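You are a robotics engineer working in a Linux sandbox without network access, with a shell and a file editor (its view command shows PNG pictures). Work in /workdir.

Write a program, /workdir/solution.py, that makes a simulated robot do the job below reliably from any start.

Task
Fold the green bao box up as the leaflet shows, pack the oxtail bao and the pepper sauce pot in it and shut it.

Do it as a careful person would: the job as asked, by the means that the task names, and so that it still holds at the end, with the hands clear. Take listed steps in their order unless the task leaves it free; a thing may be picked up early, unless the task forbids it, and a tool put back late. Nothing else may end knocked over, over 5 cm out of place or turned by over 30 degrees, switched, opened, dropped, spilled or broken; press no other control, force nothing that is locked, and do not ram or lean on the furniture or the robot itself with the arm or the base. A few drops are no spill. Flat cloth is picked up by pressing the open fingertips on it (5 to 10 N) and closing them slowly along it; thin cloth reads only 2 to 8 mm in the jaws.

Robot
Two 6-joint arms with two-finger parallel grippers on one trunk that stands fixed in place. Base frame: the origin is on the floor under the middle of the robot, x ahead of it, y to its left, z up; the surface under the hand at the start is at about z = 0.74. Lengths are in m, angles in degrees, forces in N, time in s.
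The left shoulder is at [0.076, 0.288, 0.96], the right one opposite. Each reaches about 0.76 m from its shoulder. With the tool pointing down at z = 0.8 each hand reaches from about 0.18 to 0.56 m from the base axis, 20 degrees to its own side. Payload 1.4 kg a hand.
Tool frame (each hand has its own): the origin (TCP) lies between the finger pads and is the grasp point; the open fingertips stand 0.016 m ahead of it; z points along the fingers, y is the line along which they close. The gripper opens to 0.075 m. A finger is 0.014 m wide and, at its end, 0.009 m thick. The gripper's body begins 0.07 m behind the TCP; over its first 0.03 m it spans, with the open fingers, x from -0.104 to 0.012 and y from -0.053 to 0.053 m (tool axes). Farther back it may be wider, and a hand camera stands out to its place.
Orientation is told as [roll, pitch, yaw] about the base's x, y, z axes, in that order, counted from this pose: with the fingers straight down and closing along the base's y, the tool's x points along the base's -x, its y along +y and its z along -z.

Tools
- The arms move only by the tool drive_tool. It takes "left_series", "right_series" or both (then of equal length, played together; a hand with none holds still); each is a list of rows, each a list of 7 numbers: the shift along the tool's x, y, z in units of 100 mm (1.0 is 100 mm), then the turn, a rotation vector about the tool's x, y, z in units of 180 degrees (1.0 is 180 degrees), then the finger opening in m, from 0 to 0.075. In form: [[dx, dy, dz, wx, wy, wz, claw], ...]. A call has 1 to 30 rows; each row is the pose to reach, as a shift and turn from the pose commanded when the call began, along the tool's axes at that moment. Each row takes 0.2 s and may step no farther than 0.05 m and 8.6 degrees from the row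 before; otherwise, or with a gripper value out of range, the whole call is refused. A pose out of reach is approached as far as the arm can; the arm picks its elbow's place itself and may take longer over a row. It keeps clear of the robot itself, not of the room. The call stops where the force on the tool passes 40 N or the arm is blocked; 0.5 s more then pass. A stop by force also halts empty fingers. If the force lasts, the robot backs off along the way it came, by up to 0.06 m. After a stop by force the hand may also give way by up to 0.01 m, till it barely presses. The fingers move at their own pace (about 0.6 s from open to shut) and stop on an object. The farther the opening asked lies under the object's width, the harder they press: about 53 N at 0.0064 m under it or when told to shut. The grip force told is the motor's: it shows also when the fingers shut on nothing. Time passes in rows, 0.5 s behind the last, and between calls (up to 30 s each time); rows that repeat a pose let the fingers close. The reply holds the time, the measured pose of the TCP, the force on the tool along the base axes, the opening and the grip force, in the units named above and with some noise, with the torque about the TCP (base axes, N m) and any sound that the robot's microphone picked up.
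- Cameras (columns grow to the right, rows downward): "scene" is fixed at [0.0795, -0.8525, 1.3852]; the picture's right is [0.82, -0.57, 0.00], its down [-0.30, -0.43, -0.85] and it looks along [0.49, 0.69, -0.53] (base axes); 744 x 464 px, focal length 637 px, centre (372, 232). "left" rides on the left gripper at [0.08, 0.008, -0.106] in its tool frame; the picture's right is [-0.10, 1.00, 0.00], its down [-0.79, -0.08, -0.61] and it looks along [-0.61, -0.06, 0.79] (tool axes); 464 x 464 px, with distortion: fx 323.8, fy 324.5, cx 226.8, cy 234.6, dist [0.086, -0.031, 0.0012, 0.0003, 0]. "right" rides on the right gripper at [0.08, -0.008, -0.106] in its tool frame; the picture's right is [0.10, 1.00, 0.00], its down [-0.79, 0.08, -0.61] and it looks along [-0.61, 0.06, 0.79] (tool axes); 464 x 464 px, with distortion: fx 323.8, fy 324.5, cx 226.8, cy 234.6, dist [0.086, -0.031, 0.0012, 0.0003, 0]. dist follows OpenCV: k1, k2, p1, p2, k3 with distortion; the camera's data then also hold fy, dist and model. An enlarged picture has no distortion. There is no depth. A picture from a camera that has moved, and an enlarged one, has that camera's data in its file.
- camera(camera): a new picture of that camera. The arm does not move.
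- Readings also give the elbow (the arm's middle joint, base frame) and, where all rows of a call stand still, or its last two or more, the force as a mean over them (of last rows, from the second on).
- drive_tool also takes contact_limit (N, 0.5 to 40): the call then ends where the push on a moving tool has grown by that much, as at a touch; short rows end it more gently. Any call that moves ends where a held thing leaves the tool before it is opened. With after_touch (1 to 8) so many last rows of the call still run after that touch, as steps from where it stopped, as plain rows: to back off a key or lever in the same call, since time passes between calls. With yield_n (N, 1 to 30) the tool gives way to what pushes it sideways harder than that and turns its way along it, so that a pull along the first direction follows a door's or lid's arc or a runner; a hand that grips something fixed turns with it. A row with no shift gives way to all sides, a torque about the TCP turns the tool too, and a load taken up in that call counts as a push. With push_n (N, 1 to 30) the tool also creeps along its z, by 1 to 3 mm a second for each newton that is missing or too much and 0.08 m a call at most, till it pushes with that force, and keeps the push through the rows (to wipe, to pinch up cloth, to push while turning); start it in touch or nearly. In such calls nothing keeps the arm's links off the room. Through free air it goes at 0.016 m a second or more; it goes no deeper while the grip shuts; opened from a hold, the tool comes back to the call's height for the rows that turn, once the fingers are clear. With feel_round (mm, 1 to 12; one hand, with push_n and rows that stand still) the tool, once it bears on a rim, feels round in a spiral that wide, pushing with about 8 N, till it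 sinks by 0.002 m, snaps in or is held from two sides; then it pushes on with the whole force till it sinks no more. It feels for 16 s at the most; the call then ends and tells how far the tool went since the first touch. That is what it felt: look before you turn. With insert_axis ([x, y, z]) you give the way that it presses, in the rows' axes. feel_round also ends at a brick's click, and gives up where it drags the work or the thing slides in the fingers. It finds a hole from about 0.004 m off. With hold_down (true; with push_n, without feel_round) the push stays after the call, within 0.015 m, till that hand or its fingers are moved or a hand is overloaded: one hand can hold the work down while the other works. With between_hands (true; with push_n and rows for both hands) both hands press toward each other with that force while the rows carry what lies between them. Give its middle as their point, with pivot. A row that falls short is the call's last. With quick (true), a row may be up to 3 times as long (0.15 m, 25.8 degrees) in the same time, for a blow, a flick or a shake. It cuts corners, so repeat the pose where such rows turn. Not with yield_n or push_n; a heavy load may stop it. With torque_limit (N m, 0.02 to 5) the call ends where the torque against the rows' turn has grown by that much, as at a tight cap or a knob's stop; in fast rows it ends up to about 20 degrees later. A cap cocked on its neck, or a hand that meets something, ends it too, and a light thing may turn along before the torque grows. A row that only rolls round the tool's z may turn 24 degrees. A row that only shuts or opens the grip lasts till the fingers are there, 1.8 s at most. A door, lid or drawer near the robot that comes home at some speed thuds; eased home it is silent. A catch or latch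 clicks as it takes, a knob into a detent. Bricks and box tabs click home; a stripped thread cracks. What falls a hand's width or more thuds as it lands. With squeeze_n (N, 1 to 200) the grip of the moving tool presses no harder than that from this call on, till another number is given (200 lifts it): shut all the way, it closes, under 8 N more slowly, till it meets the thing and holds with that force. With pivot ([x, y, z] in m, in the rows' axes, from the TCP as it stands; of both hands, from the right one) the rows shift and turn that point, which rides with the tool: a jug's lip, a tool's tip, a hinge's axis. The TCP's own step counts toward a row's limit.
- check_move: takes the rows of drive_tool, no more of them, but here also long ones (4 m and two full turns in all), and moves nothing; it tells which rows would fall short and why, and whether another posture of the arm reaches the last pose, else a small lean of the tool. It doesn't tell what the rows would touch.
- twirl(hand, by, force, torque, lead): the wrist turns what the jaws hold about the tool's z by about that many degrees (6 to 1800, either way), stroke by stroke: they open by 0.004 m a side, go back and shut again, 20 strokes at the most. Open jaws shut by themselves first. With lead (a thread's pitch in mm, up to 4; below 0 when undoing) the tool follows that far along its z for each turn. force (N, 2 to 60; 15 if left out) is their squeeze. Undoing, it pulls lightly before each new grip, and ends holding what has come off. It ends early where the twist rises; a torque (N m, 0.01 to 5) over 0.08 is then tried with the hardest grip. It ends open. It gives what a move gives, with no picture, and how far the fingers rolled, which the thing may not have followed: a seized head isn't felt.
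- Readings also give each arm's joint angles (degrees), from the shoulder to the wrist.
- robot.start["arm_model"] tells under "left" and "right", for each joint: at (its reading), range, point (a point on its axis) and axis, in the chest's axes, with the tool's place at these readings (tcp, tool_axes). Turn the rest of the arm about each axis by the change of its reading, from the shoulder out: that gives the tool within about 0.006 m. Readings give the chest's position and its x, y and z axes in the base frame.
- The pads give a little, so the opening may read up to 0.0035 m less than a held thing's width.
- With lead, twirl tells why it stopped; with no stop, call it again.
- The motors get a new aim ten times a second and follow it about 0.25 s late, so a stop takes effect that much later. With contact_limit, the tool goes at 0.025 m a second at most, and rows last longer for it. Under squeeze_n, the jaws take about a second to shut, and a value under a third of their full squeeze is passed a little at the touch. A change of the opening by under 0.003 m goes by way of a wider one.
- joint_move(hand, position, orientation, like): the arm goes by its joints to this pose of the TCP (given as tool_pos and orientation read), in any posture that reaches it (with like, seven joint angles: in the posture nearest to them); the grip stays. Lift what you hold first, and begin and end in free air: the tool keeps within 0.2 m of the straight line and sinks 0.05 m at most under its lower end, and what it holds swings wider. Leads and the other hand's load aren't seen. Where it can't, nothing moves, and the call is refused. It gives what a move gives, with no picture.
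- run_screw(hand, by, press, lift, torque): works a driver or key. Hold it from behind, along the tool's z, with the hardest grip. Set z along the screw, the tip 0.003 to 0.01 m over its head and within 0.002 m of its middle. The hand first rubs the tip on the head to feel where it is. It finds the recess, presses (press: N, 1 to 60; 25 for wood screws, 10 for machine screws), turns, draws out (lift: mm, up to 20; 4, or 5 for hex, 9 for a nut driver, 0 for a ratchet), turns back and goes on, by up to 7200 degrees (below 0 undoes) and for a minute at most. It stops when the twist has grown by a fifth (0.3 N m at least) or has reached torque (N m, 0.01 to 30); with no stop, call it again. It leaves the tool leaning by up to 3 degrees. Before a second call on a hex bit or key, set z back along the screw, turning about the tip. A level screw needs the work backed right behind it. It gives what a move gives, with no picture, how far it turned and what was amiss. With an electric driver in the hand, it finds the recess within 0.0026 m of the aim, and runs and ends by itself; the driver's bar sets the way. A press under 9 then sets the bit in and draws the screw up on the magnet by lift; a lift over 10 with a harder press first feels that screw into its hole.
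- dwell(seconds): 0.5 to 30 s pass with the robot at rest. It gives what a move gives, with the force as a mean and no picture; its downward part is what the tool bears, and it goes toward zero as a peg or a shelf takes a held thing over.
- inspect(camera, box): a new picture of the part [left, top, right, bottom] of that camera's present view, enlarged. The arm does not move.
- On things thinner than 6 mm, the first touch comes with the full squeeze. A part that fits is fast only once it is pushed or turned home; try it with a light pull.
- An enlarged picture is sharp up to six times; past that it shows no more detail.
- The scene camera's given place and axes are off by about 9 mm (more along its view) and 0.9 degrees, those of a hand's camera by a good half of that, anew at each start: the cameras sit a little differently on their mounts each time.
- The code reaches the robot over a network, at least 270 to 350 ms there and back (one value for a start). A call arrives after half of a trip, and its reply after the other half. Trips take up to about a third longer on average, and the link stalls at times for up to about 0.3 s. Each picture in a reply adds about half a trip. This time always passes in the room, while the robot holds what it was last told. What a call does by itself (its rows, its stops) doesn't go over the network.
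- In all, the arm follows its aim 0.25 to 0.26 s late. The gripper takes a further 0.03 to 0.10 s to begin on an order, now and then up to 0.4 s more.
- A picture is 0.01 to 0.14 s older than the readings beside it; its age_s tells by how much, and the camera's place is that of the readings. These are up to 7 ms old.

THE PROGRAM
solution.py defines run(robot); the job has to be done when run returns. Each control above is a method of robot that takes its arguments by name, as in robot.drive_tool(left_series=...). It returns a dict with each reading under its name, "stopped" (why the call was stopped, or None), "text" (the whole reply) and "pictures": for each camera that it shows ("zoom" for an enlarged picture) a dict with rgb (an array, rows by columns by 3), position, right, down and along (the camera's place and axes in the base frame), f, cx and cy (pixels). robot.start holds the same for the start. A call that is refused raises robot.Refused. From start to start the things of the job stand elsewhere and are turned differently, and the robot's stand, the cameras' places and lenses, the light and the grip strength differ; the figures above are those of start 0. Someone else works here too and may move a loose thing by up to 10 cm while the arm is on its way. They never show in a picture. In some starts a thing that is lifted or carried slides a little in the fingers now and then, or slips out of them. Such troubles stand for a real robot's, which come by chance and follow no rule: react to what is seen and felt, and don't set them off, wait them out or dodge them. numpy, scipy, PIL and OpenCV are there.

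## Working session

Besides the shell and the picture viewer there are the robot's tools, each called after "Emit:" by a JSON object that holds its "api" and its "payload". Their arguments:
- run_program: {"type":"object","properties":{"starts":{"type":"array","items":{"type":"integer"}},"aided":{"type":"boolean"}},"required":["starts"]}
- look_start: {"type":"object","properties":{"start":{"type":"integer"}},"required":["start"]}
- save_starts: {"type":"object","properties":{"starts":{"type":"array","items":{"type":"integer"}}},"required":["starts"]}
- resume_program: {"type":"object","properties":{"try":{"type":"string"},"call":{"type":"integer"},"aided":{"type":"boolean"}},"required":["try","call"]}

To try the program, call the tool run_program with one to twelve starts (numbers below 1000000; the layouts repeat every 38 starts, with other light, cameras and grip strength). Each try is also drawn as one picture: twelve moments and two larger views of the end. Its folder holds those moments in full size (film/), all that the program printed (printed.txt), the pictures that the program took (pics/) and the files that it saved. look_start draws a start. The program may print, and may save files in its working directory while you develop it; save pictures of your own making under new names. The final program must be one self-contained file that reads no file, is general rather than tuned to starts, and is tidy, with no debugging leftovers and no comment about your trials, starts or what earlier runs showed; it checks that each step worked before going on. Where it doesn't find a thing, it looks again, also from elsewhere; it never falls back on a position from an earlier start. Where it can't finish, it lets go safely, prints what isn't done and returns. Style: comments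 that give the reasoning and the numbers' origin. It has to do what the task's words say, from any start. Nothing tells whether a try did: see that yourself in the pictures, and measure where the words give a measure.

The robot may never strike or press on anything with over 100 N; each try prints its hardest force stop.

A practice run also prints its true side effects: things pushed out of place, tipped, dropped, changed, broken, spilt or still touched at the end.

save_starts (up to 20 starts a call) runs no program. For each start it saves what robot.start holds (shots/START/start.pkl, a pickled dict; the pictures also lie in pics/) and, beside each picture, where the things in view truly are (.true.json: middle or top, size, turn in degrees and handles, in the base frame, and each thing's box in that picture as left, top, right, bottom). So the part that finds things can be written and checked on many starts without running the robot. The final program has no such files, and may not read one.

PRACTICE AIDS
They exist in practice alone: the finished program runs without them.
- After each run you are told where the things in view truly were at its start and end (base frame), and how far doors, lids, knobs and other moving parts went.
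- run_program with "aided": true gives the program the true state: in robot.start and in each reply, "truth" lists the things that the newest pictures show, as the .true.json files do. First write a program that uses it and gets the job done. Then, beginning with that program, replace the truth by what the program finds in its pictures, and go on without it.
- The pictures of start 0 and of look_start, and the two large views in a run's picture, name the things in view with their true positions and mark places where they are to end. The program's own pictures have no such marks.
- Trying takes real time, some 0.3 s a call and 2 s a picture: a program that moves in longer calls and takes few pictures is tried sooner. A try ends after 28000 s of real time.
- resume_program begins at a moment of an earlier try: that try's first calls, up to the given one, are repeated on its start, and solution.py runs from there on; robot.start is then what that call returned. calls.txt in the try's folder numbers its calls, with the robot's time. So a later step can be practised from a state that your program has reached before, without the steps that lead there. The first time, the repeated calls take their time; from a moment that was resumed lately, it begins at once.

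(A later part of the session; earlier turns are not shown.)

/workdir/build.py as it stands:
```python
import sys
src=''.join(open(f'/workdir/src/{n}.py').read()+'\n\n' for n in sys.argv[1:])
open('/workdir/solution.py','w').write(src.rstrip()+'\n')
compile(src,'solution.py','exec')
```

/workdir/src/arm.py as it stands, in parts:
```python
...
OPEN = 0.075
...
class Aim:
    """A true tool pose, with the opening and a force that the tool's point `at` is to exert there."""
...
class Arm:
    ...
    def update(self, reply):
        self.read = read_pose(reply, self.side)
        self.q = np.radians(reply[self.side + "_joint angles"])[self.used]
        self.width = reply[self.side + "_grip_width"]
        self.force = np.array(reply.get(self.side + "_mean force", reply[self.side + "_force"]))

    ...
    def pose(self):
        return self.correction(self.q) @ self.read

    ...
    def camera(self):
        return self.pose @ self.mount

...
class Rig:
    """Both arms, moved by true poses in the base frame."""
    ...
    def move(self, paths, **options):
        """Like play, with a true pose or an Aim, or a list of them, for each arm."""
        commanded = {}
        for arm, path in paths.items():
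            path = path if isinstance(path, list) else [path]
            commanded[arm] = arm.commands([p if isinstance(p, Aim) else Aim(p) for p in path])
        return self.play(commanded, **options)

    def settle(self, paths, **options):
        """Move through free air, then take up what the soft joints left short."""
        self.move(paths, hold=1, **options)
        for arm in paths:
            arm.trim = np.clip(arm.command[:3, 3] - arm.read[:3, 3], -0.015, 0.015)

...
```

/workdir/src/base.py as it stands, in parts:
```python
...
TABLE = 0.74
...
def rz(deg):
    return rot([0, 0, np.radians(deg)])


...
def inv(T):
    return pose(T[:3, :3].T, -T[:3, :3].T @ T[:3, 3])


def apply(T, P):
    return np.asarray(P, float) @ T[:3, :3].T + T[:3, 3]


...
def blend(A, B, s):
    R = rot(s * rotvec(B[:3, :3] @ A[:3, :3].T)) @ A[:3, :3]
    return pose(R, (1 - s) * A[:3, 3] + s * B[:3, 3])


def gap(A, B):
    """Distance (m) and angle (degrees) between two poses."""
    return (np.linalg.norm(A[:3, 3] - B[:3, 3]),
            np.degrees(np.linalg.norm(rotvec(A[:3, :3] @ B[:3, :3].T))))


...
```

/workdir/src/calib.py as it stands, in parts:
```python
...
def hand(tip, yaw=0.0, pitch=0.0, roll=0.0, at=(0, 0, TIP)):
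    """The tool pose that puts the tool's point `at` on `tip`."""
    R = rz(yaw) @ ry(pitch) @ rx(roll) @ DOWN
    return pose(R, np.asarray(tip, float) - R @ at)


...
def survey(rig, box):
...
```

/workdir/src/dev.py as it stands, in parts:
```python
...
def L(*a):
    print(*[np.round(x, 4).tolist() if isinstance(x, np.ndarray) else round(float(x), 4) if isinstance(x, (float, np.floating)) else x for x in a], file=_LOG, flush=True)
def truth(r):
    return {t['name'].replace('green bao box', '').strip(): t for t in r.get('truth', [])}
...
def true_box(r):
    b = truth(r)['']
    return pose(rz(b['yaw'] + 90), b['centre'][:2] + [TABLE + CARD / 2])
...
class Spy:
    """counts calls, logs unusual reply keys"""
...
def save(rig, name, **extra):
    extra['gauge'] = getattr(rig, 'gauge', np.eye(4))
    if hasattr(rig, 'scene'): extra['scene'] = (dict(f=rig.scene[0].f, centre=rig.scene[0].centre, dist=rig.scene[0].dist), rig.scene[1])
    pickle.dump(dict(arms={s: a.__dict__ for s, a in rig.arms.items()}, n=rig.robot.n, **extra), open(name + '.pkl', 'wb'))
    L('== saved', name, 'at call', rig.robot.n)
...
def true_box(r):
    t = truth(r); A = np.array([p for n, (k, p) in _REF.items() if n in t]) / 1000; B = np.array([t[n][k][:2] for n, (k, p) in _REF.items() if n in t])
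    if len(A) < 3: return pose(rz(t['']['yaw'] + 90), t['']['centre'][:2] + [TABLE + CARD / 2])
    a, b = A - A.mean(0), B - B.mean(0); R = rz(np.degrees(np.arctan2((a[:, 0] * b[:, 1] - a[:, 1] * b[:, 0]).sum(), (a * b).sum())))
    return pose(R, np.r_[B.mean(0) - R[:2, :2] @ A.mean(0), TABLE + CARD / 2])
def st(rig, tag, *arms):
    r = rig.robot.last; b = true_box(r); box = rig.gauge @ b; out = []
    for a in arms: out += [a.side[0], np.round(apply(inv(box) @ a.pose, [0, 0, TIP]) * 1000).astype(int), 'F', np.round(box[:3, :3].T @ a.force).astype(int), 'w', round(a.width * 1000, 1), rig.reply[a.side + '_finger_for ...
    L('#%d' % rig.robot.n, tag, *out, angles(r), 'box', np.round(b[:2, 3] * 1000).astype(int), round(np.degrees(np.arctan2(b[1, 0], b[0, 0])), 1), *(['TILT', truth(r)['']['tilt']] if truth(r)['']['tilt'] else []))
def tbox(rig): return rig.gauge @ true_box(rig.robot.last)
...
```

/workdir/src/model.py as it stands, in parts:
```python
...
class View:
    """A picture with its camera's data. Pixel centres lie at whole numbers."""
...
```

View /workdir/v/a.png

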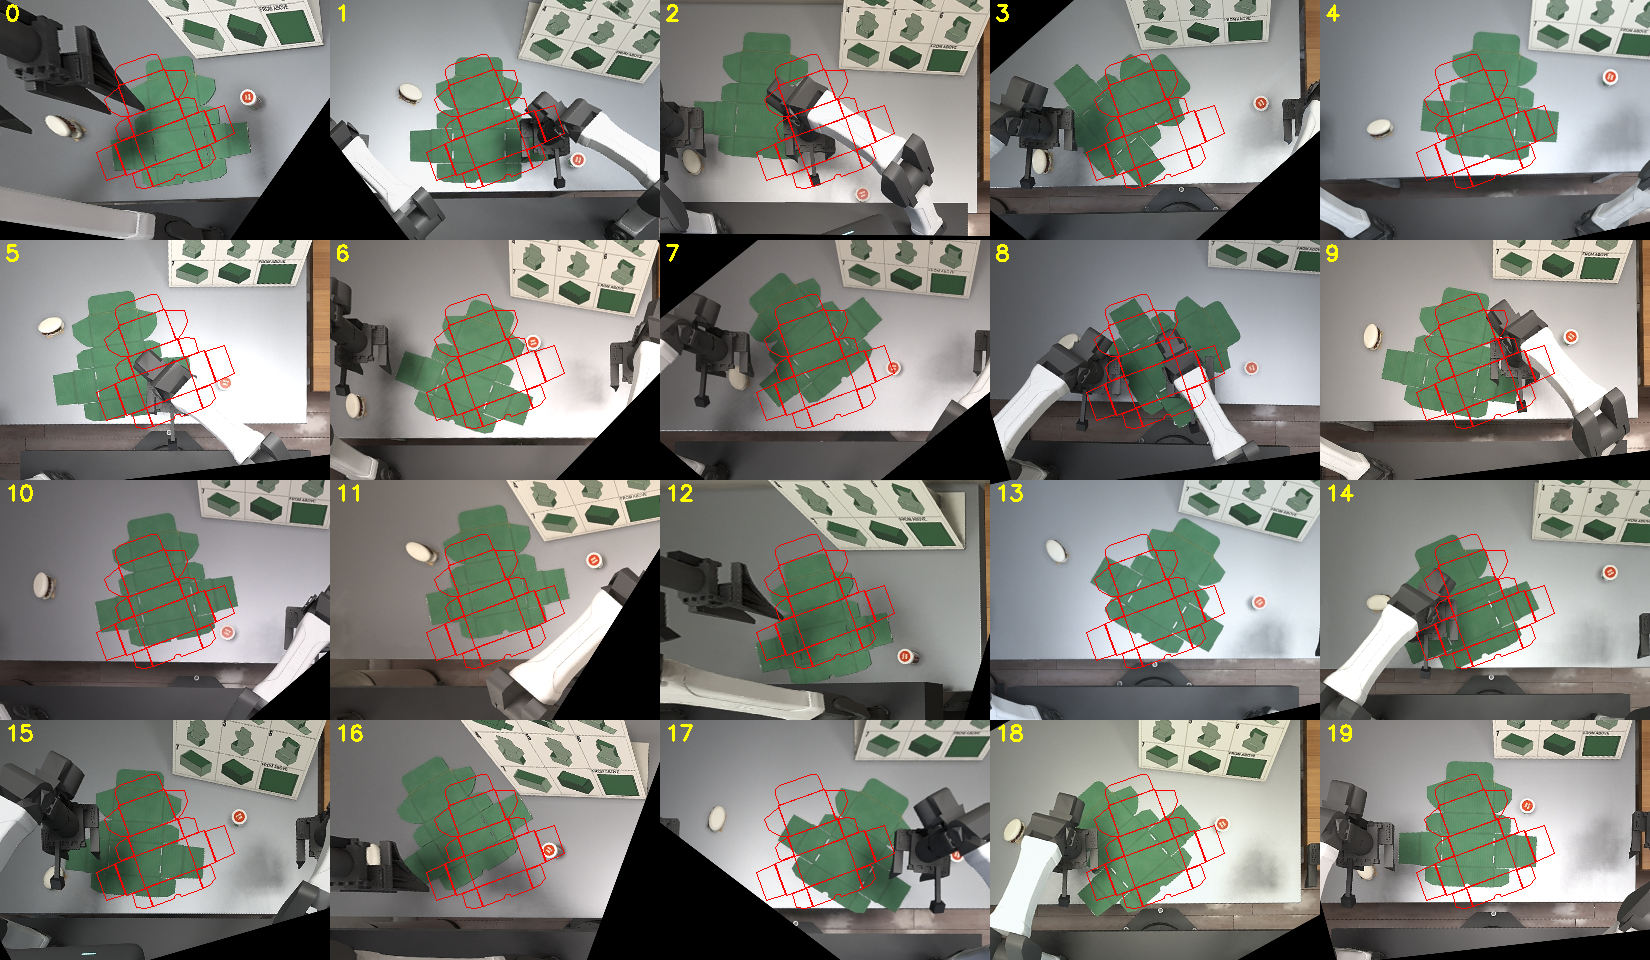

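```bash
cd /workdir
cat > src/move.py <<'EOF'
def heading(T):
    return np.degrees(np.arctan2(T[1, 0], T[0, 0]))


def rest(rig, *arms):
    rig.move({arm: hand([0.3, arm.sign * 0.3, 0.93], 0, -10, -arm.sign * 15) for arm in arms}, step=0.045)


def drag(rig, arm, box, goal):
    """Slide the blank under two fingertips pressed on its floor."""
    turn = heading(goal) - heading(box)
    yaw = -heading(box) - turn / 2

    def f(B, z, push=(0, 0, 0)):
        return Aim(B @ hand([0, 0, z], yaw), OPEN, push)

    way = goal[:3, 3] - box[:3, 3]
    push = np.array([0, 0, -6.0]) + 2.0 * way / max(np.linalg.norm(way), 0.02)
    rig.settle({arm: [f(box, 0.09), f(box, 0.012)]}, squeeze_n=200)
    rig.move({arm: f(box, -0.003)}, step=0.008)
    rig.move({arm: f(box, 0.001, (0, 0, -6))}, step=0.01)
    rig.move({arm: [f(blend(box, goal, s), 0.001, push) for s in np.linspace(0, 1, 6)]}, step=0.015, turn=5, hold=1); st(rig, 'dragged', arm)
    here = arm.pose
    rig.move({arm: [pose(None, (0, 0, z)) @ here for z in (0.0, 0.015, 0.09)]}); st(rig, 'up', arm)


def shift(rig, arm, centre, yaw, to, height):
    f = lambda p, z, grip=None: Aim(hand([p[0], p[1], TABLE + z], yaw, -10), grip)
    rig.settle({arm: [f(centre, 0.1, OPEN), f(centre, 0.06)]}, squeeze_n=200)
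    rig.move({arm: f(centre, height)}, step=0.015, hold=1)
    rig.move({arm: f(centre, height, 0.0)}, hold=6, squeeze_n=10); L('grip', arm.width, arm.force)
    rig.move({arm: [f(centre, 0.07), f(to, 0.07)]}, step=0.02); L('carried', arm.width)
    rig.move({arm: f(to, height)}, step=0.012, hold=1)
    rig.move({arm: f(to, height, OPEN)}, hold=3, squeeze_n=200)
    rig.move({arm: f(to, 0.1)})
EOF
cat > src/f1.py <<'EOF'
def run(robot):
    rig = Rig(Spy(robot)); Lh, Rh = rig.left, rig.right; rig.gauge = np.eye(4)
    v = View(robot.start['pictures']['scene']); rig.scene = (v, v.told); t0 = truth(robot.start)
    box = survey(rig, true_box(robot.start))
    rest(rig, Lh, Rh)
    rig.robot.camera(camera='scene'); rig.gauge = box @ inv(true_box(rig.robot.last)); t0.update(truth(rig.robot.last))
    b, p = t0['oxtail bao'], t0['pepper sauce pot']
    shift(rig, Lh, apply(rig.gauge, b['centre']), (b['yaw'] + 90) % 180 - 90, (0.42, 0.50), 0.008)
    shift(rig, Rh, apply(rig.gauge, p['centre']), 0, (0.36, -0.43), 0.008)
    rest(rig, Lh, Rh)
    goal = pose(rz(20), (0.375, 0, box[2, 3]))
    for _ in range(3):
        d, a = gap(tbox(rig), goal)
        if d < 0.01 and a < 3: break
        drag(rig, Rh, tbox(rig), goal)
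    box = survey(rig, tbox(rig))
    rest(rig, Lh, Rh)
    rig.robot.camera(camera='scene'); rig.gauge = box @ inv(true_box(rig.robot.last)); L(rig.gauge)
    st(rig, 'ready', Lh, Rh)
    save(rig, 'cal')
EOF
python3 build.py base model vision0 arm calib dev fold move f1
```

```text
(no output)
```

Emit:
{"api": "run_program", "payload": {"starts": [0], "aided": true}}

```text
start 0: the program ran to its end; ended at 203 s after 104 calls; force stops 0; side effects: none; picture: runs/031_start0/film.png
truly, at the start (base frame, m): green bao box middle [0.37, -0.074, 0.741], turned -84.0 degrees; oxtail bao middle [0.436, 0.278, 0.761], turned 51.0 degrees; green bao box inside top [0.374, -0.074, 0.742], turned -84.0 degrees; pepper sauce pot middle [0.504, -0.331, 0.756], turned -177.0 degrees; green bao box left wall top middle [0.354, 0.085, 0.741], turned to 0.0 degrees (shut 90.0, open 0.0); green bao box left outer wall middle [0.358, 0.049, 0.741], turned to -0.0 degrees (shut 90.0, open 0.0); green bao box left inner wall middle [0.351, 0.12, 0.741], turned to 0.0 degrees (shut 90.0, open 0.0); green bao box left front ear middle [0.272, 0.029, 0.741], turned to -0.0 degrees (shut 90.0, open 0.0); green bao box left back ear middle [0.446, 0.047, 0.741], turned to 0.0 degrees (shut 90.0, open 0.0); green bao box right wall top middle [0.387, -0.234, 0.741], turned to 0.0 degrees (shut 90.0, open 0.0); green bao box right inner wall middle [0.39, -0.269, 0.741], turned to 0.0 degrees (shut 90.0, open 0.0); green bao box right outer wall middle [0.383, -0.198, 0.741], turned to -0.0 degrees (shut 90.0, open 0.0); green bao box right front ear middle [0.294, -0.196, 0.741], turned to -0.0 degrees (shut 90.0, open 0.0); green bao box front wall middle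 [0.282, -0.083, 0.741], turned to 0.0 degrees (shut 90.0, open 0.0); green bao box right back ear middle [0.469, -0.178, 0.741], turned to 0.0 degrees (shut 90.0, open 0.0); green bao box back wall middle [0.46, -0.065, 0.741], turned to -0.0 degrees (shut 90.0, open 0.0)
truly, at the end (base frame, m): green bao box middle [0.37, -0.009, 0.741], turned -82.0 degrees; oxtail bao middle [0.42, 0.5, 0.761], turned 50.0 degrees; green bao box inside top [0.374, -0.009, 0.742], turned -82.0 degrees; pepper sauce pot middle [0.361, -0.424, 0.756], turned -177.0 degrees; green bao box left inner wall middle [0.343, 0.185, 0.741], turned to 0.0 degrees (shut 90.0, open 0.0); green bao box right inner wall middle [0.396, -0.203, 0.741], turned to 0.0 degrees (shut 90.0, open 0.0); green bao box right wall top middle [0.391, -0.168, 0.741], turned to -0.0 degrees (shut 90.0, open 0.0); green bao box left wall top middle [0.348, 0.15, 0.741], turned to 0.0 degrees (shut 90.0, open 0.0); green bao box right front ear middle [0.298, -0.133, 0.741], turned to 0.0 degrees (shut 90.0, open 0.0); green bao box right outer wall middle [0.386, -0.132, 0.741], turned to 0.0 degrees (shut 90.0, open 0.0); green bao box left outer wall middle [0.353, 0.114, 0.741], turned to 0.0 degrees (shut 90.0, open 0.0); green bao box left front ear middle [0.267, 0.091, 0.741], turned to 0.0 degrees (shut 90.0, open 0.0); green bao box left back ear middle [0.442, 0.115, 0.741], turned to 0.0 degrees (shut 90.0, open 0.0); green bao box right back ear middle [0.472, -0.11, 0.741], turned to 0.1 degrees (shut 90.0, open 0.0); green bao box front wall middle [0.281, -0.021, 0.741], turned to 0.1 degrees (shut 90.0, open 0.0); green bao box left lid wing middle [0.532, 0.122, 0.741], turned to 0.1 degrees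 (shut 90.0, open 0.0)
truly, parts that move: green bao box left wall top turns from 90 (shut) to 0 (open) degrees: 0 at the start, 0 to 0 on the way, 0 at the end; green bao box left outer wall turns from 90 (shut) to 0 (open) degrees: -0 at the start, -0 to -0 on the way, 0 at the end; green bao box left inner wall turns from 90 (shut) to 0 (open) degrees: 0 at the start, 0 to 0 on the way, 0 at the end; green bao box left front ear turns from 90 (shut) to 0 (open) degrees: -0 at the start, -0 to -0 on the way, 0 at the end; green bao box left back ear turns from 90 (shut) to 0 (open) degrees: 0 at the start, 0 to 0 on the way, 0 at the end; green bao box right wall top turns from 90 (shut) to 0 (open) degrees: 0 at the start, 0 to 0 on the way, -0 at the end; green bao box right inner wall turns from 90 (shut) to 0 (open) degrees: 0 at the start, 0 to 0 on the way, 0 at the end; green bao box right outer wall turns from 90 (shut) to 0 (open) degrees: -0 at the start, -0 to -0 on the way, 0 at the end
```

```bash
cd /workdir; R=$(ls -d runs/*|tail -1); echo $R; grep -v -E '^(left|right) [0-9]+$' $R/log.txt | cut -c1-250; cat $R/printed.txt
```

```text
runs/031_start0
skip left 0.06 0.05 -90 -20 -25
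calib 51.5161 12 [0.0012, -0.0034, -0.0036]
left [79.7, 8.7, -107.6] [[0.03, 0.15, -0.09, -0.51, -0.65, -0.03], [0.0, 0.05, 0.14, 0.19, -0.0, 0.0], [0.0, 0.03, -0.0, 0.03, -0.01, 0.0]]
right [77.8, -3.1, -98.5] [[0.78, -0.19, 0.14, -0.91, 2.98, -0.85], [0.0, -0.02, 0.33, 0.13, 0.06, 0.0], [0.0, -0.03, 0.0, 0.09, 0.06, 0.01]]
rms 0.9451 max 2.3503
grip 0.0524 [-0.21, 0.02, 0.34]
carried 0.0526
grip 0.0492 [0.18, -0.1, 0.01]
carried 0.0492
#57 dragged r [15, 36, 1] F [0, -3, 4] w 74.7 0.0  box [367, -34] 6.9
#58 up r [14, 34, 83] F [2, 1, 0] w 74.5 0.1  box [367, -34] 6.9
#62 dragged r [12, 19, 0] F [0, -3, 5] w 74.4 0.0  box [368, -19] 7.6
#63 up r [10, 16, 83] F [1, 1, -1] w 74.5 0.1  box [368, -19] 7.6
#67 dragged r [9, 10, 1] F [-1, -3, 4] w 74.4 0.0  box [370, -9] 7.6
#68 up r [6, 7, 83] F [-1, -1, -1] w 74.5 0.0  box [370, -9] 7.8
skip left 0.06 0.05 -90 -20 -25
skip right 0.06 0.05 -90 -20 -25
calib 44.4221 12 [-0.001, 0.001, 0.0018]
left [79.9, 8.8, -107.6] [[0.03, 0.03, -0.5, -0.72, -0.63, 0.03], [-0.0, -0.03, 0.9, 0.64, 0.12, 0.0], [-0.0, 0.01, -0.01, 0.09, 0.04, 0.05]]
right [77.2, -3.4, -97.8] [[1.05, -0.34, -0.17, -0.91, 3.27, -0.73], [-0.0, -0.04, 0.78, 0.63, 0.25, 0.0], [-0.0, -0.06, -0.0, 0.11, 0.02, 0.06]]
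rms 0.8455 max 2.0247
[[1.0, 0.0033, 0.0, 0.0005], [-0.0033, 1.0, 0.0, -0.0013], [0.0, 0.0, 1.0, 0.0], [0.0, 0.0, 0.0, 1.0]]
#104 ready l [-28, 320, 186] F [1, 1, 1] w 75.0 0.0 r [-107, -278, 186] F [2, 0, 1] w 74.5 0.0  box [370, -9] 7.9
== saved cal at call 104
```

```bash
cd /workdir; ls; wc -l src/*.py *.py
```

```text
body.py
build.py
clear.py
errmodel.py
fitcal.py
geo1.py
layouts.py
offline.py
pics
plan1.py
plan2.py
plan3.py
plan4.py
reach.py
rect.py
runs
shots
solution.py
src
start0
tables.py
tile.py
tips.py
v
   176 src/arm.py
    70 src/base.py
    78 src/calib.py
    76 src/dev.py
    19 src/e1.py
    23 src/e2.py
    16 src/e3.py
    18 src/e4.py
    26 src/e5.py
    28 src/e6.py
    32 src/e7.py
    23 src/e_cal.py
    19 src/e_tip.py
    20 src/f1.py
     8 src/f2.py
    32 src/f3.py
    26 src/f4.py
    54 src/fold.py
   124 src/model.py
    35 src/move.py
    25 src/vision0.py
    50 body.py
     4 build.py
    68 clear.py
    38 errmodel.py
    46 fitcal.py
    16 geo1.py
    23 layouts.py
     5 offline.py
    21 plan1.py
    24 plan2.py
     9 plan3.py
    11 plan4.py
    17 reach.py
    21 rect.py
   674 solution.py
    11 tables.py
    13 tile.py
    27 tips.py
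  2006 total
```

```bash
cd /workdir; cat src/base.py src/model.py src/arm.py
```

```text
import numpy as np
import cv2
from scipy.spatial.transform import Rotation

TABLE = 0.74
DOWN = np.diag([-1.0, 1.0, -1.0])


def rot(vec):
    """Rotation matrix of a rotation vector in radians."""
    return cv2.Rodrigues(np.asarray(vec, float).reshape(3, 1))[0]


def rotvec(R):
    return Rotation.from_matrix(R).as_rotvec()


def rx(deg):
    return rot([np.radians(deg), 0, 0])


def ry(deg):
    return rot([0, np.radians(deg), 0])


def rz(deg):
    return rot([0, 0, np.radians(deg)])


def pose(R=None, p=(0, 0, 0)):
    T = np.eye(4)
    if R is not None:
        T[:3, :3] = R
    T[:3, 3] = p
    return T


def inv(T):
    return pose(T[:3, :3].T, -T[:3, :3].T @ T[:3, 3])


def apply(T, P):
    return np.asarray(P, float) @ T[:3, :3].T + T[:3, 3]


def about(point, vec):
    """The motion that turns by a rotation vector about an axis through a point."""
    R = rot(vec)
    return pose(R, np.asarray(point) - R @ point)


def blend(A, B, s):
    R = rot(s * rotvec(B[:3, :3] @ A[:3, :3].T)) @ A[:3, :3]
    return pose(R, (1 - s) * A[:3, 3] + s * B[:3, 3])


def gap(A, B):
    """Distance (m) and angle (degrees) between two poses."""
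    return (np.linalg.norm(A[:3, 3] - B[:3, 3]),
            np.degrees(np.linalg.norm(rotvec(A[:3, :3] @ B[:3, :3].T))))


def unit(v):
    v = np.asarray(v, float)
    return v / np.linalg.norm(v)


def read_pose(reply, side):
    R = Rotation.from_euler("xyz", reply[side + "_orientation"], degrees=True).as_matrix()
    return pose(R @ DOWN, reply[side + "_tool_pos"])
# The blank, in mm, in the box's frame: origin in the middle of the floor, x toward the lid,
# y to the left, z up from the card's mid-plane. Measured on a rectified picture of the blank.
CARD = 0.0016


def blank_panels():
    """name -> (parent, a point of the crease, the axis that folds it up, outline)."""
    def whole(half):
        return half + [(x, -y) for x, y in reversed(half)]

    notch = [(-111.3, 0.1), (-112.8, 5.5), (-116.8, 9.5), (-122.3, 11)]
    panels = {
        "floor": (None, (0, 0), (0, 1), whole([(-56, 90.7), (56, 90.7)])),
        "front": ("floor", (-56, 0), (0, 1), whole(notch + [(-122.3, 88.6), (-56, 88.6)])),
        "back": ("floor", (56, 0), (0, -1), whole([(56, 88.6), (122.9, 88.6)])),
        "lid": ("back", (122.9, 0), (0, -1), whole([(122.9, 82.5), (232.4, 82.5)])),
        "tuck": ("lid", (232.4, 0), (0, -1), whole(
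            [(232.4, 78.2), (271.8, 78.2), (280.2, 76.6), (287.3, 71.8), (292.1, 64.7), (293.8, 56.3)])),
    }
    ear = [(58.5, 88.6), (58.5, 136), (62.5, 139.8), (105.3, 139.8), (119.3, 115), (121, 88.6)]
    wing = [(125, 82.5), (126.2, 91.5), (129.8, 101.5), (136.2, 111.3), (145.2, 121), (156.8, 130.9),
            (170.5, 140.8), (206.3, 140.8), (227.5, 82.5)]
    for side, s in (("left", 1), ("right", -1)):
        for name, parent, y, outline in (
                ("front ear", "front", 88.6, [(-x, y) for x, y in ear]),
                ("back ear", "back", 88.6, ear),
                ("outer", "floor", 90.7, [(-56.6, 90.7), (-56.6, 157.7), (56.6, 157.7), (56.6, 90.7)]),
                ("top", side + " outer", 157.7, [(-53.5, 157.7), (-53.4, 162.5), (53.4, 162.5), (53.5, 157.7)]),
                ("inner", side + " top", 162.5, [(-53.4, 162.5), (-50.6, 227.4), (50.6, 227.4), (53.4, 162.5)]),
                ("wing", "lid", 82.5, wing)):
            panels[side + " " + name] = (parent, (0, s * y), (s, 0), [(x, s * y) for x, y in outline])
    return {n: (parent, np.r_[p, 0] / 1000, np.r_[a, 0.0], np.array(o, float) / 1000)
            for n, (parent, p, a, o) in panels.items()}


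PANELS = blank_panels()
NAMES = list(PANELS)


def panel_frames(folds):
    """Where each panel's flat coordinates go, in the box's frame, at these crease angles."""
    frames = {}
    for name, (parent, point, axis, _) in PANELS.items():
        frames[name] = np.eye(4) if parent is None else (
            frames[parent] @ about(point, axis * np.radians(folds.get(name, 0.0))))
    return frames


def inside(outline, P):
    """Which of the points P lie within a polygon."""
    a, b = outline[:, None], np.roll(outline, -1, 0)[:, None]
    dy = np.where(b[..., 1] == a[..., 1], 1e-12, b[..., 1] - a[..., 1])
    crossing = a[..., 0] + (P[:, 1] - a[..., 1]) / dy * (b[..., 0] - a[..., 0])
    return (((a[..., 1] > P[:, 1]) != (b[..., 1] > P[:, 1])) & (P[:, 0] < crossing)).sum(0) % 2 == 1


def rim_samples(step=0.004):
    """Points along all panel edges: panel number, point and outward normal, flat."""
    index, points, normals = [], [], []
    for i, name in enumerate(NAMES):
        outline = PANELS[name][3]
        turn = np.sign(cv2.contourArea(outline.astype(np.float32), True))
        for a, b in zip(outline, np.roll(outline, -1, 0)):
            length = np.linalg.norm(b - a)
            n = int(round(length / step))
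            for k in range(n):
                index.append(i)
                points.append(np.r_[a + (b - a) * (k + 0.5) / n, 0])
                normals.append(np.array([b[1] - a[1], a[0] - b[0], 0]) * turn / length)
    return np.array(index), np.array(points), np.array(normals)


RIM_PANEL, RIM_POINT, RIM_NORMAL = rim_samples()


def first_hit(frames, eye, P):
    """Along the rays from eye through P: share of the way to the first panel, and its number."""
    nearest, which = np.full(len(P), np.inf), np.full(len(P), -1)
    for i, name in enumerate(NAMES):
        back = inv(frames[name])
        e, Q = apply(back, eye), apply(back, P)
        t = e[2] / np.where(np.abs(e[2] - Q[:, 2]) < 1e-9, 1e-9, e[2] - Q[:, 2])
        hit = (t > 0) & (t < nearest) & inside(PANELS[name][3], (e + t[:, None] * (Q - e))[:, :2])
        nearest[hit], which[hit] = t[hit], i
    return nearest, which


class View:
    """A picture with its camera's data. Pixel centres lie at whole numbers."""

    def __init__(self, picture):
        self.rgb = np.ascontiguousarray(picture["rgb"])
        R = Rotation.from_matrix(np.array([picture[k] for k in ("right", "down", "along")]).T)
        self.told = pose(R.as_matrix(), picture["position"])
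        self.f = np.array([picture["f"], picture.get("fy", picture["f"])])
        self.centre = np.array([picture["cx"], picture["cy"]]) - 0.5
        self.dist = np.array(picture.get("dist", np.zeros(5)), float)
        image = self.rgb.astype(np.float32)
        self.light = image.mean(2)
        self.green = image[..., 1] - 0.5 * (image[..., 0] + image[..., 2])
        self.blocked = np.zeros(self.light.shape, np.float32)

    def pixels(self, P):
        """Pixels of points in the camera's axes."""
        z = np.maximum(P[..., 2], 1e-3)
        x, y = np.clip(P[..., 0] / z, -1.2, 1.2), np.clip(P[..., 1] / z, -1.2, 1.2)
        k1, k2, p1, p2, k3 = self.dist
        r2 = x * x + y * y
        k = 1 + r2 * (k1 + r2 * (k2 + r2 * k3))
        return np.stack([x * k + 2 * p1 * x * y + p2 * (r2 + 2 * x * x),
                         y * k + p1 * (r2 + 2 * y * y) + 2 * p2 * x * y], -1) * self.f + self.centre

    def rays(self, uv):
        """Directions, in the camera's axes and with z = 1, that these pixels look along."""
        uv = np.asarray(uv, float)
        P = np.concatenate([(uv - self.centre) / self.f, np.ones(uv.shape[:-1] + (1,))], -1)
        for _ in range(6 if self.dist.any() else 0):
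            P[..., :2] += (uv - self.pixels(P)) / self.f
        return P

    def sample(self, image, uv, outside=np.nan):
        uv = uv.astype(np.float32)
        return cv2.remap(image, uv[..., 0], uv[..., 1], cv2.INTER_LINEAR,
                         borderMode=cv2.BORDER_CONSTANT, borderValue=outside)
SIDES = ("left", "right")
TIP = 0.016          # the fingertips lie this far ahead of the TCP
OPEN = 0.075
STIFFNESS = np.array([80, 80, 80, 12, 12, 10.0])     # N m per radian, from pressing on the table


class Failure(Exception):
    """A step could not be done; the text says which."""


class Aim:
    """A true tool pose, with the opening and a force that the tool's point `at` is to exert there."""

    def __init__(self, target, grip=None, push=(0, 0, 0), at=(0, 0, TIP)):
        self.target, self.grip, self.push, self.at = target, grip, np.array(push, float), at


class Arm:
    """One arm: its kinematics, and how its true pose differs from the pose that it reads."""

    def __init__(self, start, side):
        model = start["arm_model"][side]
        self.side = side
        self.used = [i for i, (low, high) in enumerate(model["range"]) if high > low]
        chest = pose(np.array(start["chest axes"], float).T, start["chest position"])
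        self.zero = np.radians(model["at"])[self.used]
        self.limits = np.radians(model["range"])[self.used]
        self.points = apply(chest, np.array(model["point"])[self.used])
        self.axes = np.array([unit(chest[:3, :3] @ model["axis"][i]) for i in self.used])
        axes = Rotation.from_matrix(np.array(model["tool_axes"], float).T).as_matrix()
        self.tool = chest @ pose(axes, model["tcp"])
        self.told_mount = inv(read_pose(start, side)) @ View(start["pictures"][side]).told
        self.mount = self.told_mount
        self.error = np.zeros((3, 6))      # per joint: offset, give under load, play
        self.trim = np.zeros(3)            # what friction and weight leave between command and reading
        self.update(start)
        self.command = self.read
        self.grip = min(self.width, OPEN)

    def update(self, reply):
        self.read = read_pose(reply, self.side)
        self.q = np.radians(reply[self.side + "_joint angles"])[self.used]
        self.width = reply[self.side + "_grip_width"]
        self.force = np.array(reply.get(self.side + "_mean force", reply[self.side + "_force"]))

    def forward(self, q):
        """The tool's pose, and each joint's point and axis, at joint angles q."""
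        R, t = np.eye(3), np.zeros(3)
        points, axes = np.empty((6, 3)), np.empty((6, 3))
        for j, (p, a, angle) in enumerate(zip(self.points, self.axes, q - self.zero)):
            points[j], axes[j] = R @ p + t, R @ a
            R = R @ rot(a * angle)
            t = points[j] - R @ p
        return pose(R, t) @ self.tool, points, axes

    def inverse(self, target, q):
        q = np.array(q, float)
        for _ in range(40):
            T, points, axes = self.forward(q)
            miss = np.r_[target[:3, 3] - T[:3, 3], rotvec(target[:3, :3] @ T[:3, :3].T)]
            if np.abs(miss).max() < 1e-4:
                break
            J = np.vstack([np.cross(axes, T[:3, 3] - points).T, axes.T])
            step = np.linalg.solve(J.T @ J + 1e-5 * np.eye(6), J.T @ miss)
            q += step * min(1.0, 0.4 / np.abs(step).max())
        return q

    def margin(self, target):
        """How many degrees the tightest joint has left at this pose; below 0 it is out of reach."""
        q = self.inverse(target, self.zero)
        if gap(self.forward(q)[0], target)[0] > 0.001:
            return -90.0
        return np.degrees(min((q - self.limits[:, 0]).min(), (self.limits[:, 1] - q).min()))

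    def loads(self, q):
        """What each kind of joint error scales with: 1, gravity's torque, and its sign."""
        T, p, axes = self.forward(q)
        middles = np.array([p[1], (p[1] + p[2]) / 2, (p[2] + p[3]) / 2, (p[3] + p[4]) / 2, p[5],
                            apply(T, [-0.04, 0, -0.09])])
        weights = np.outer([0, 1.4, 1.0, 0.45, 0.4, 0.7], [0, 0, -9.81])     # rough link masses
        torque = np.array([np.cross(middles[j:] - p[j], weights[j:]).sum(0) @ axes[j] for j in range(6)])
        return np.array([np.ones(6), torque / 5, np.tanh(torque / 0.1)])

    def correction(self, q):
        """The motion that takes the pose as read to the true pose."""
        return self.forward(q + (self.error * self.loads(q)).sum(0))[0] @ inv(self.forward(q)[0])

    @property
    def sign(self):
        return 1 if self.side == "left" else -1

    @property
    def pose(self):
        return self.correction(self.q) @ self.read

    @property
    def camera(self):
        return self.pose @ self.mount

    def commands(self, aims):
        """The (pose, opening) to command for each aim: the soft joints need a lead to push."""
        q, grip, result = self.q, self.grip, []
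        for aim in aims:
            command = inv(self.correction(q)) @ aim.target
            for _ in range(2):
                q = self.inverse(command, q)
                command = inv(self.correction(q)) @ aim.target
            T, points, axes = self.forward(q)
            lead = np.cross(axes, apply(T, aim.at) - points) @ aim.push / STIFFNESS
            command = self.forward(q + lead)[0] @ inv(T) @ command
            grip = grip if aim.grip is None else aim.grip
            result.append((pose(command[:3, :3], command[:3, 3] + self.trim), grip))
        return result


class Rig:
    """Both arms, moved by true poses in the base frame."""

    def __init__(self, robot):
        self.robot = robot
        self.arms = {side: Arm(robot.start, side) for side in SIDES}
        self.left, self.right = self.arms["left"], self.arms["right"]
        self.heard = ""

    def note(self, reply):
        self.reply = reply
        for arm in self.arms.values():
            arm.update(reply)

    def play(self, paths, step=0.03, turn=8.0, hold=0, **options):
        """Run {arm: [(commanded pose, opening), ...]}; the arms pass their waypoints together."""
        rows = {arm: [] for arm in paths}
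        last = {arm: (arm.command, arm.grip) for arm in paths}
        for k in range(max(map(len, paths.values()))):
            aims = {arm: path[min(k, len(path) - 1)] for arm, path in paths.items()}
            spans = [np.array(gap(last[arm][0], aims[arm][0])) / [step, turn] for arm in paths]
            count = max(1, int(np.ceil(np.max(spans) - 1e-6)))
            for arm in paths:
                (A, a), (B, b) = last[arm], aims[arm]
                rows[arm] += [(blend(A, B, s), a + s * (b - a)) for s in np.arange(1, count + 1) / count]
            last = aims
        for arm in paths:
            rows[arm] += [last[arm]] * hold
        for first in range(0, len(rows[arm]), 30):
            series = {}
            for arm in paths:
                shifts = [(inv(arm.command) @ T, grip) for T, grip in rows[arm][first:first + 30]]
                series[arm.side + "_series"] = [
                    np.r_[D[:3, 3] * 10, rotvec(D[:3, :3]) / np.pi, np.clip(grip, 0, OPEN)].tolist()
                    for D, grip in shifts]
            reply = self.robot.drive_tool(**series, **options)
            self.note(reply)
            for arm in paths:
                arm.command, arm.grip = rows[arm][first:first + 30][-1]
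                if reply["stopped"]:
                    arm.command = arm.read
            if reply["stopped"]:
                return False
        return True

    def move(self, paths, **options):
        """Like play, with a true pose or an Aim, or a list of them, for each arm."""
        commanded = {}
        for arm, path in paths.items():
            path = path if isinstance(path, list) else [path]
            commanded[arm] = arm.commands([p if isinstance(p, Aim) else Aim(p) for p in path])
        return self.play(commanded, **options)

    def settle(self, paths, **options):
        """Move through free air, then take up what the soft joints left short."""
        self.move(paths, hold=1, **options)
        for arm in paths:
            arm.trim = np.clip(arm.command[:3, 3] - arm.read[:3, 3], -0.015, 0.015)

    def look(self, camera):
        return View(self.robot.camera(camera=camera)["pictures"][camera])
```

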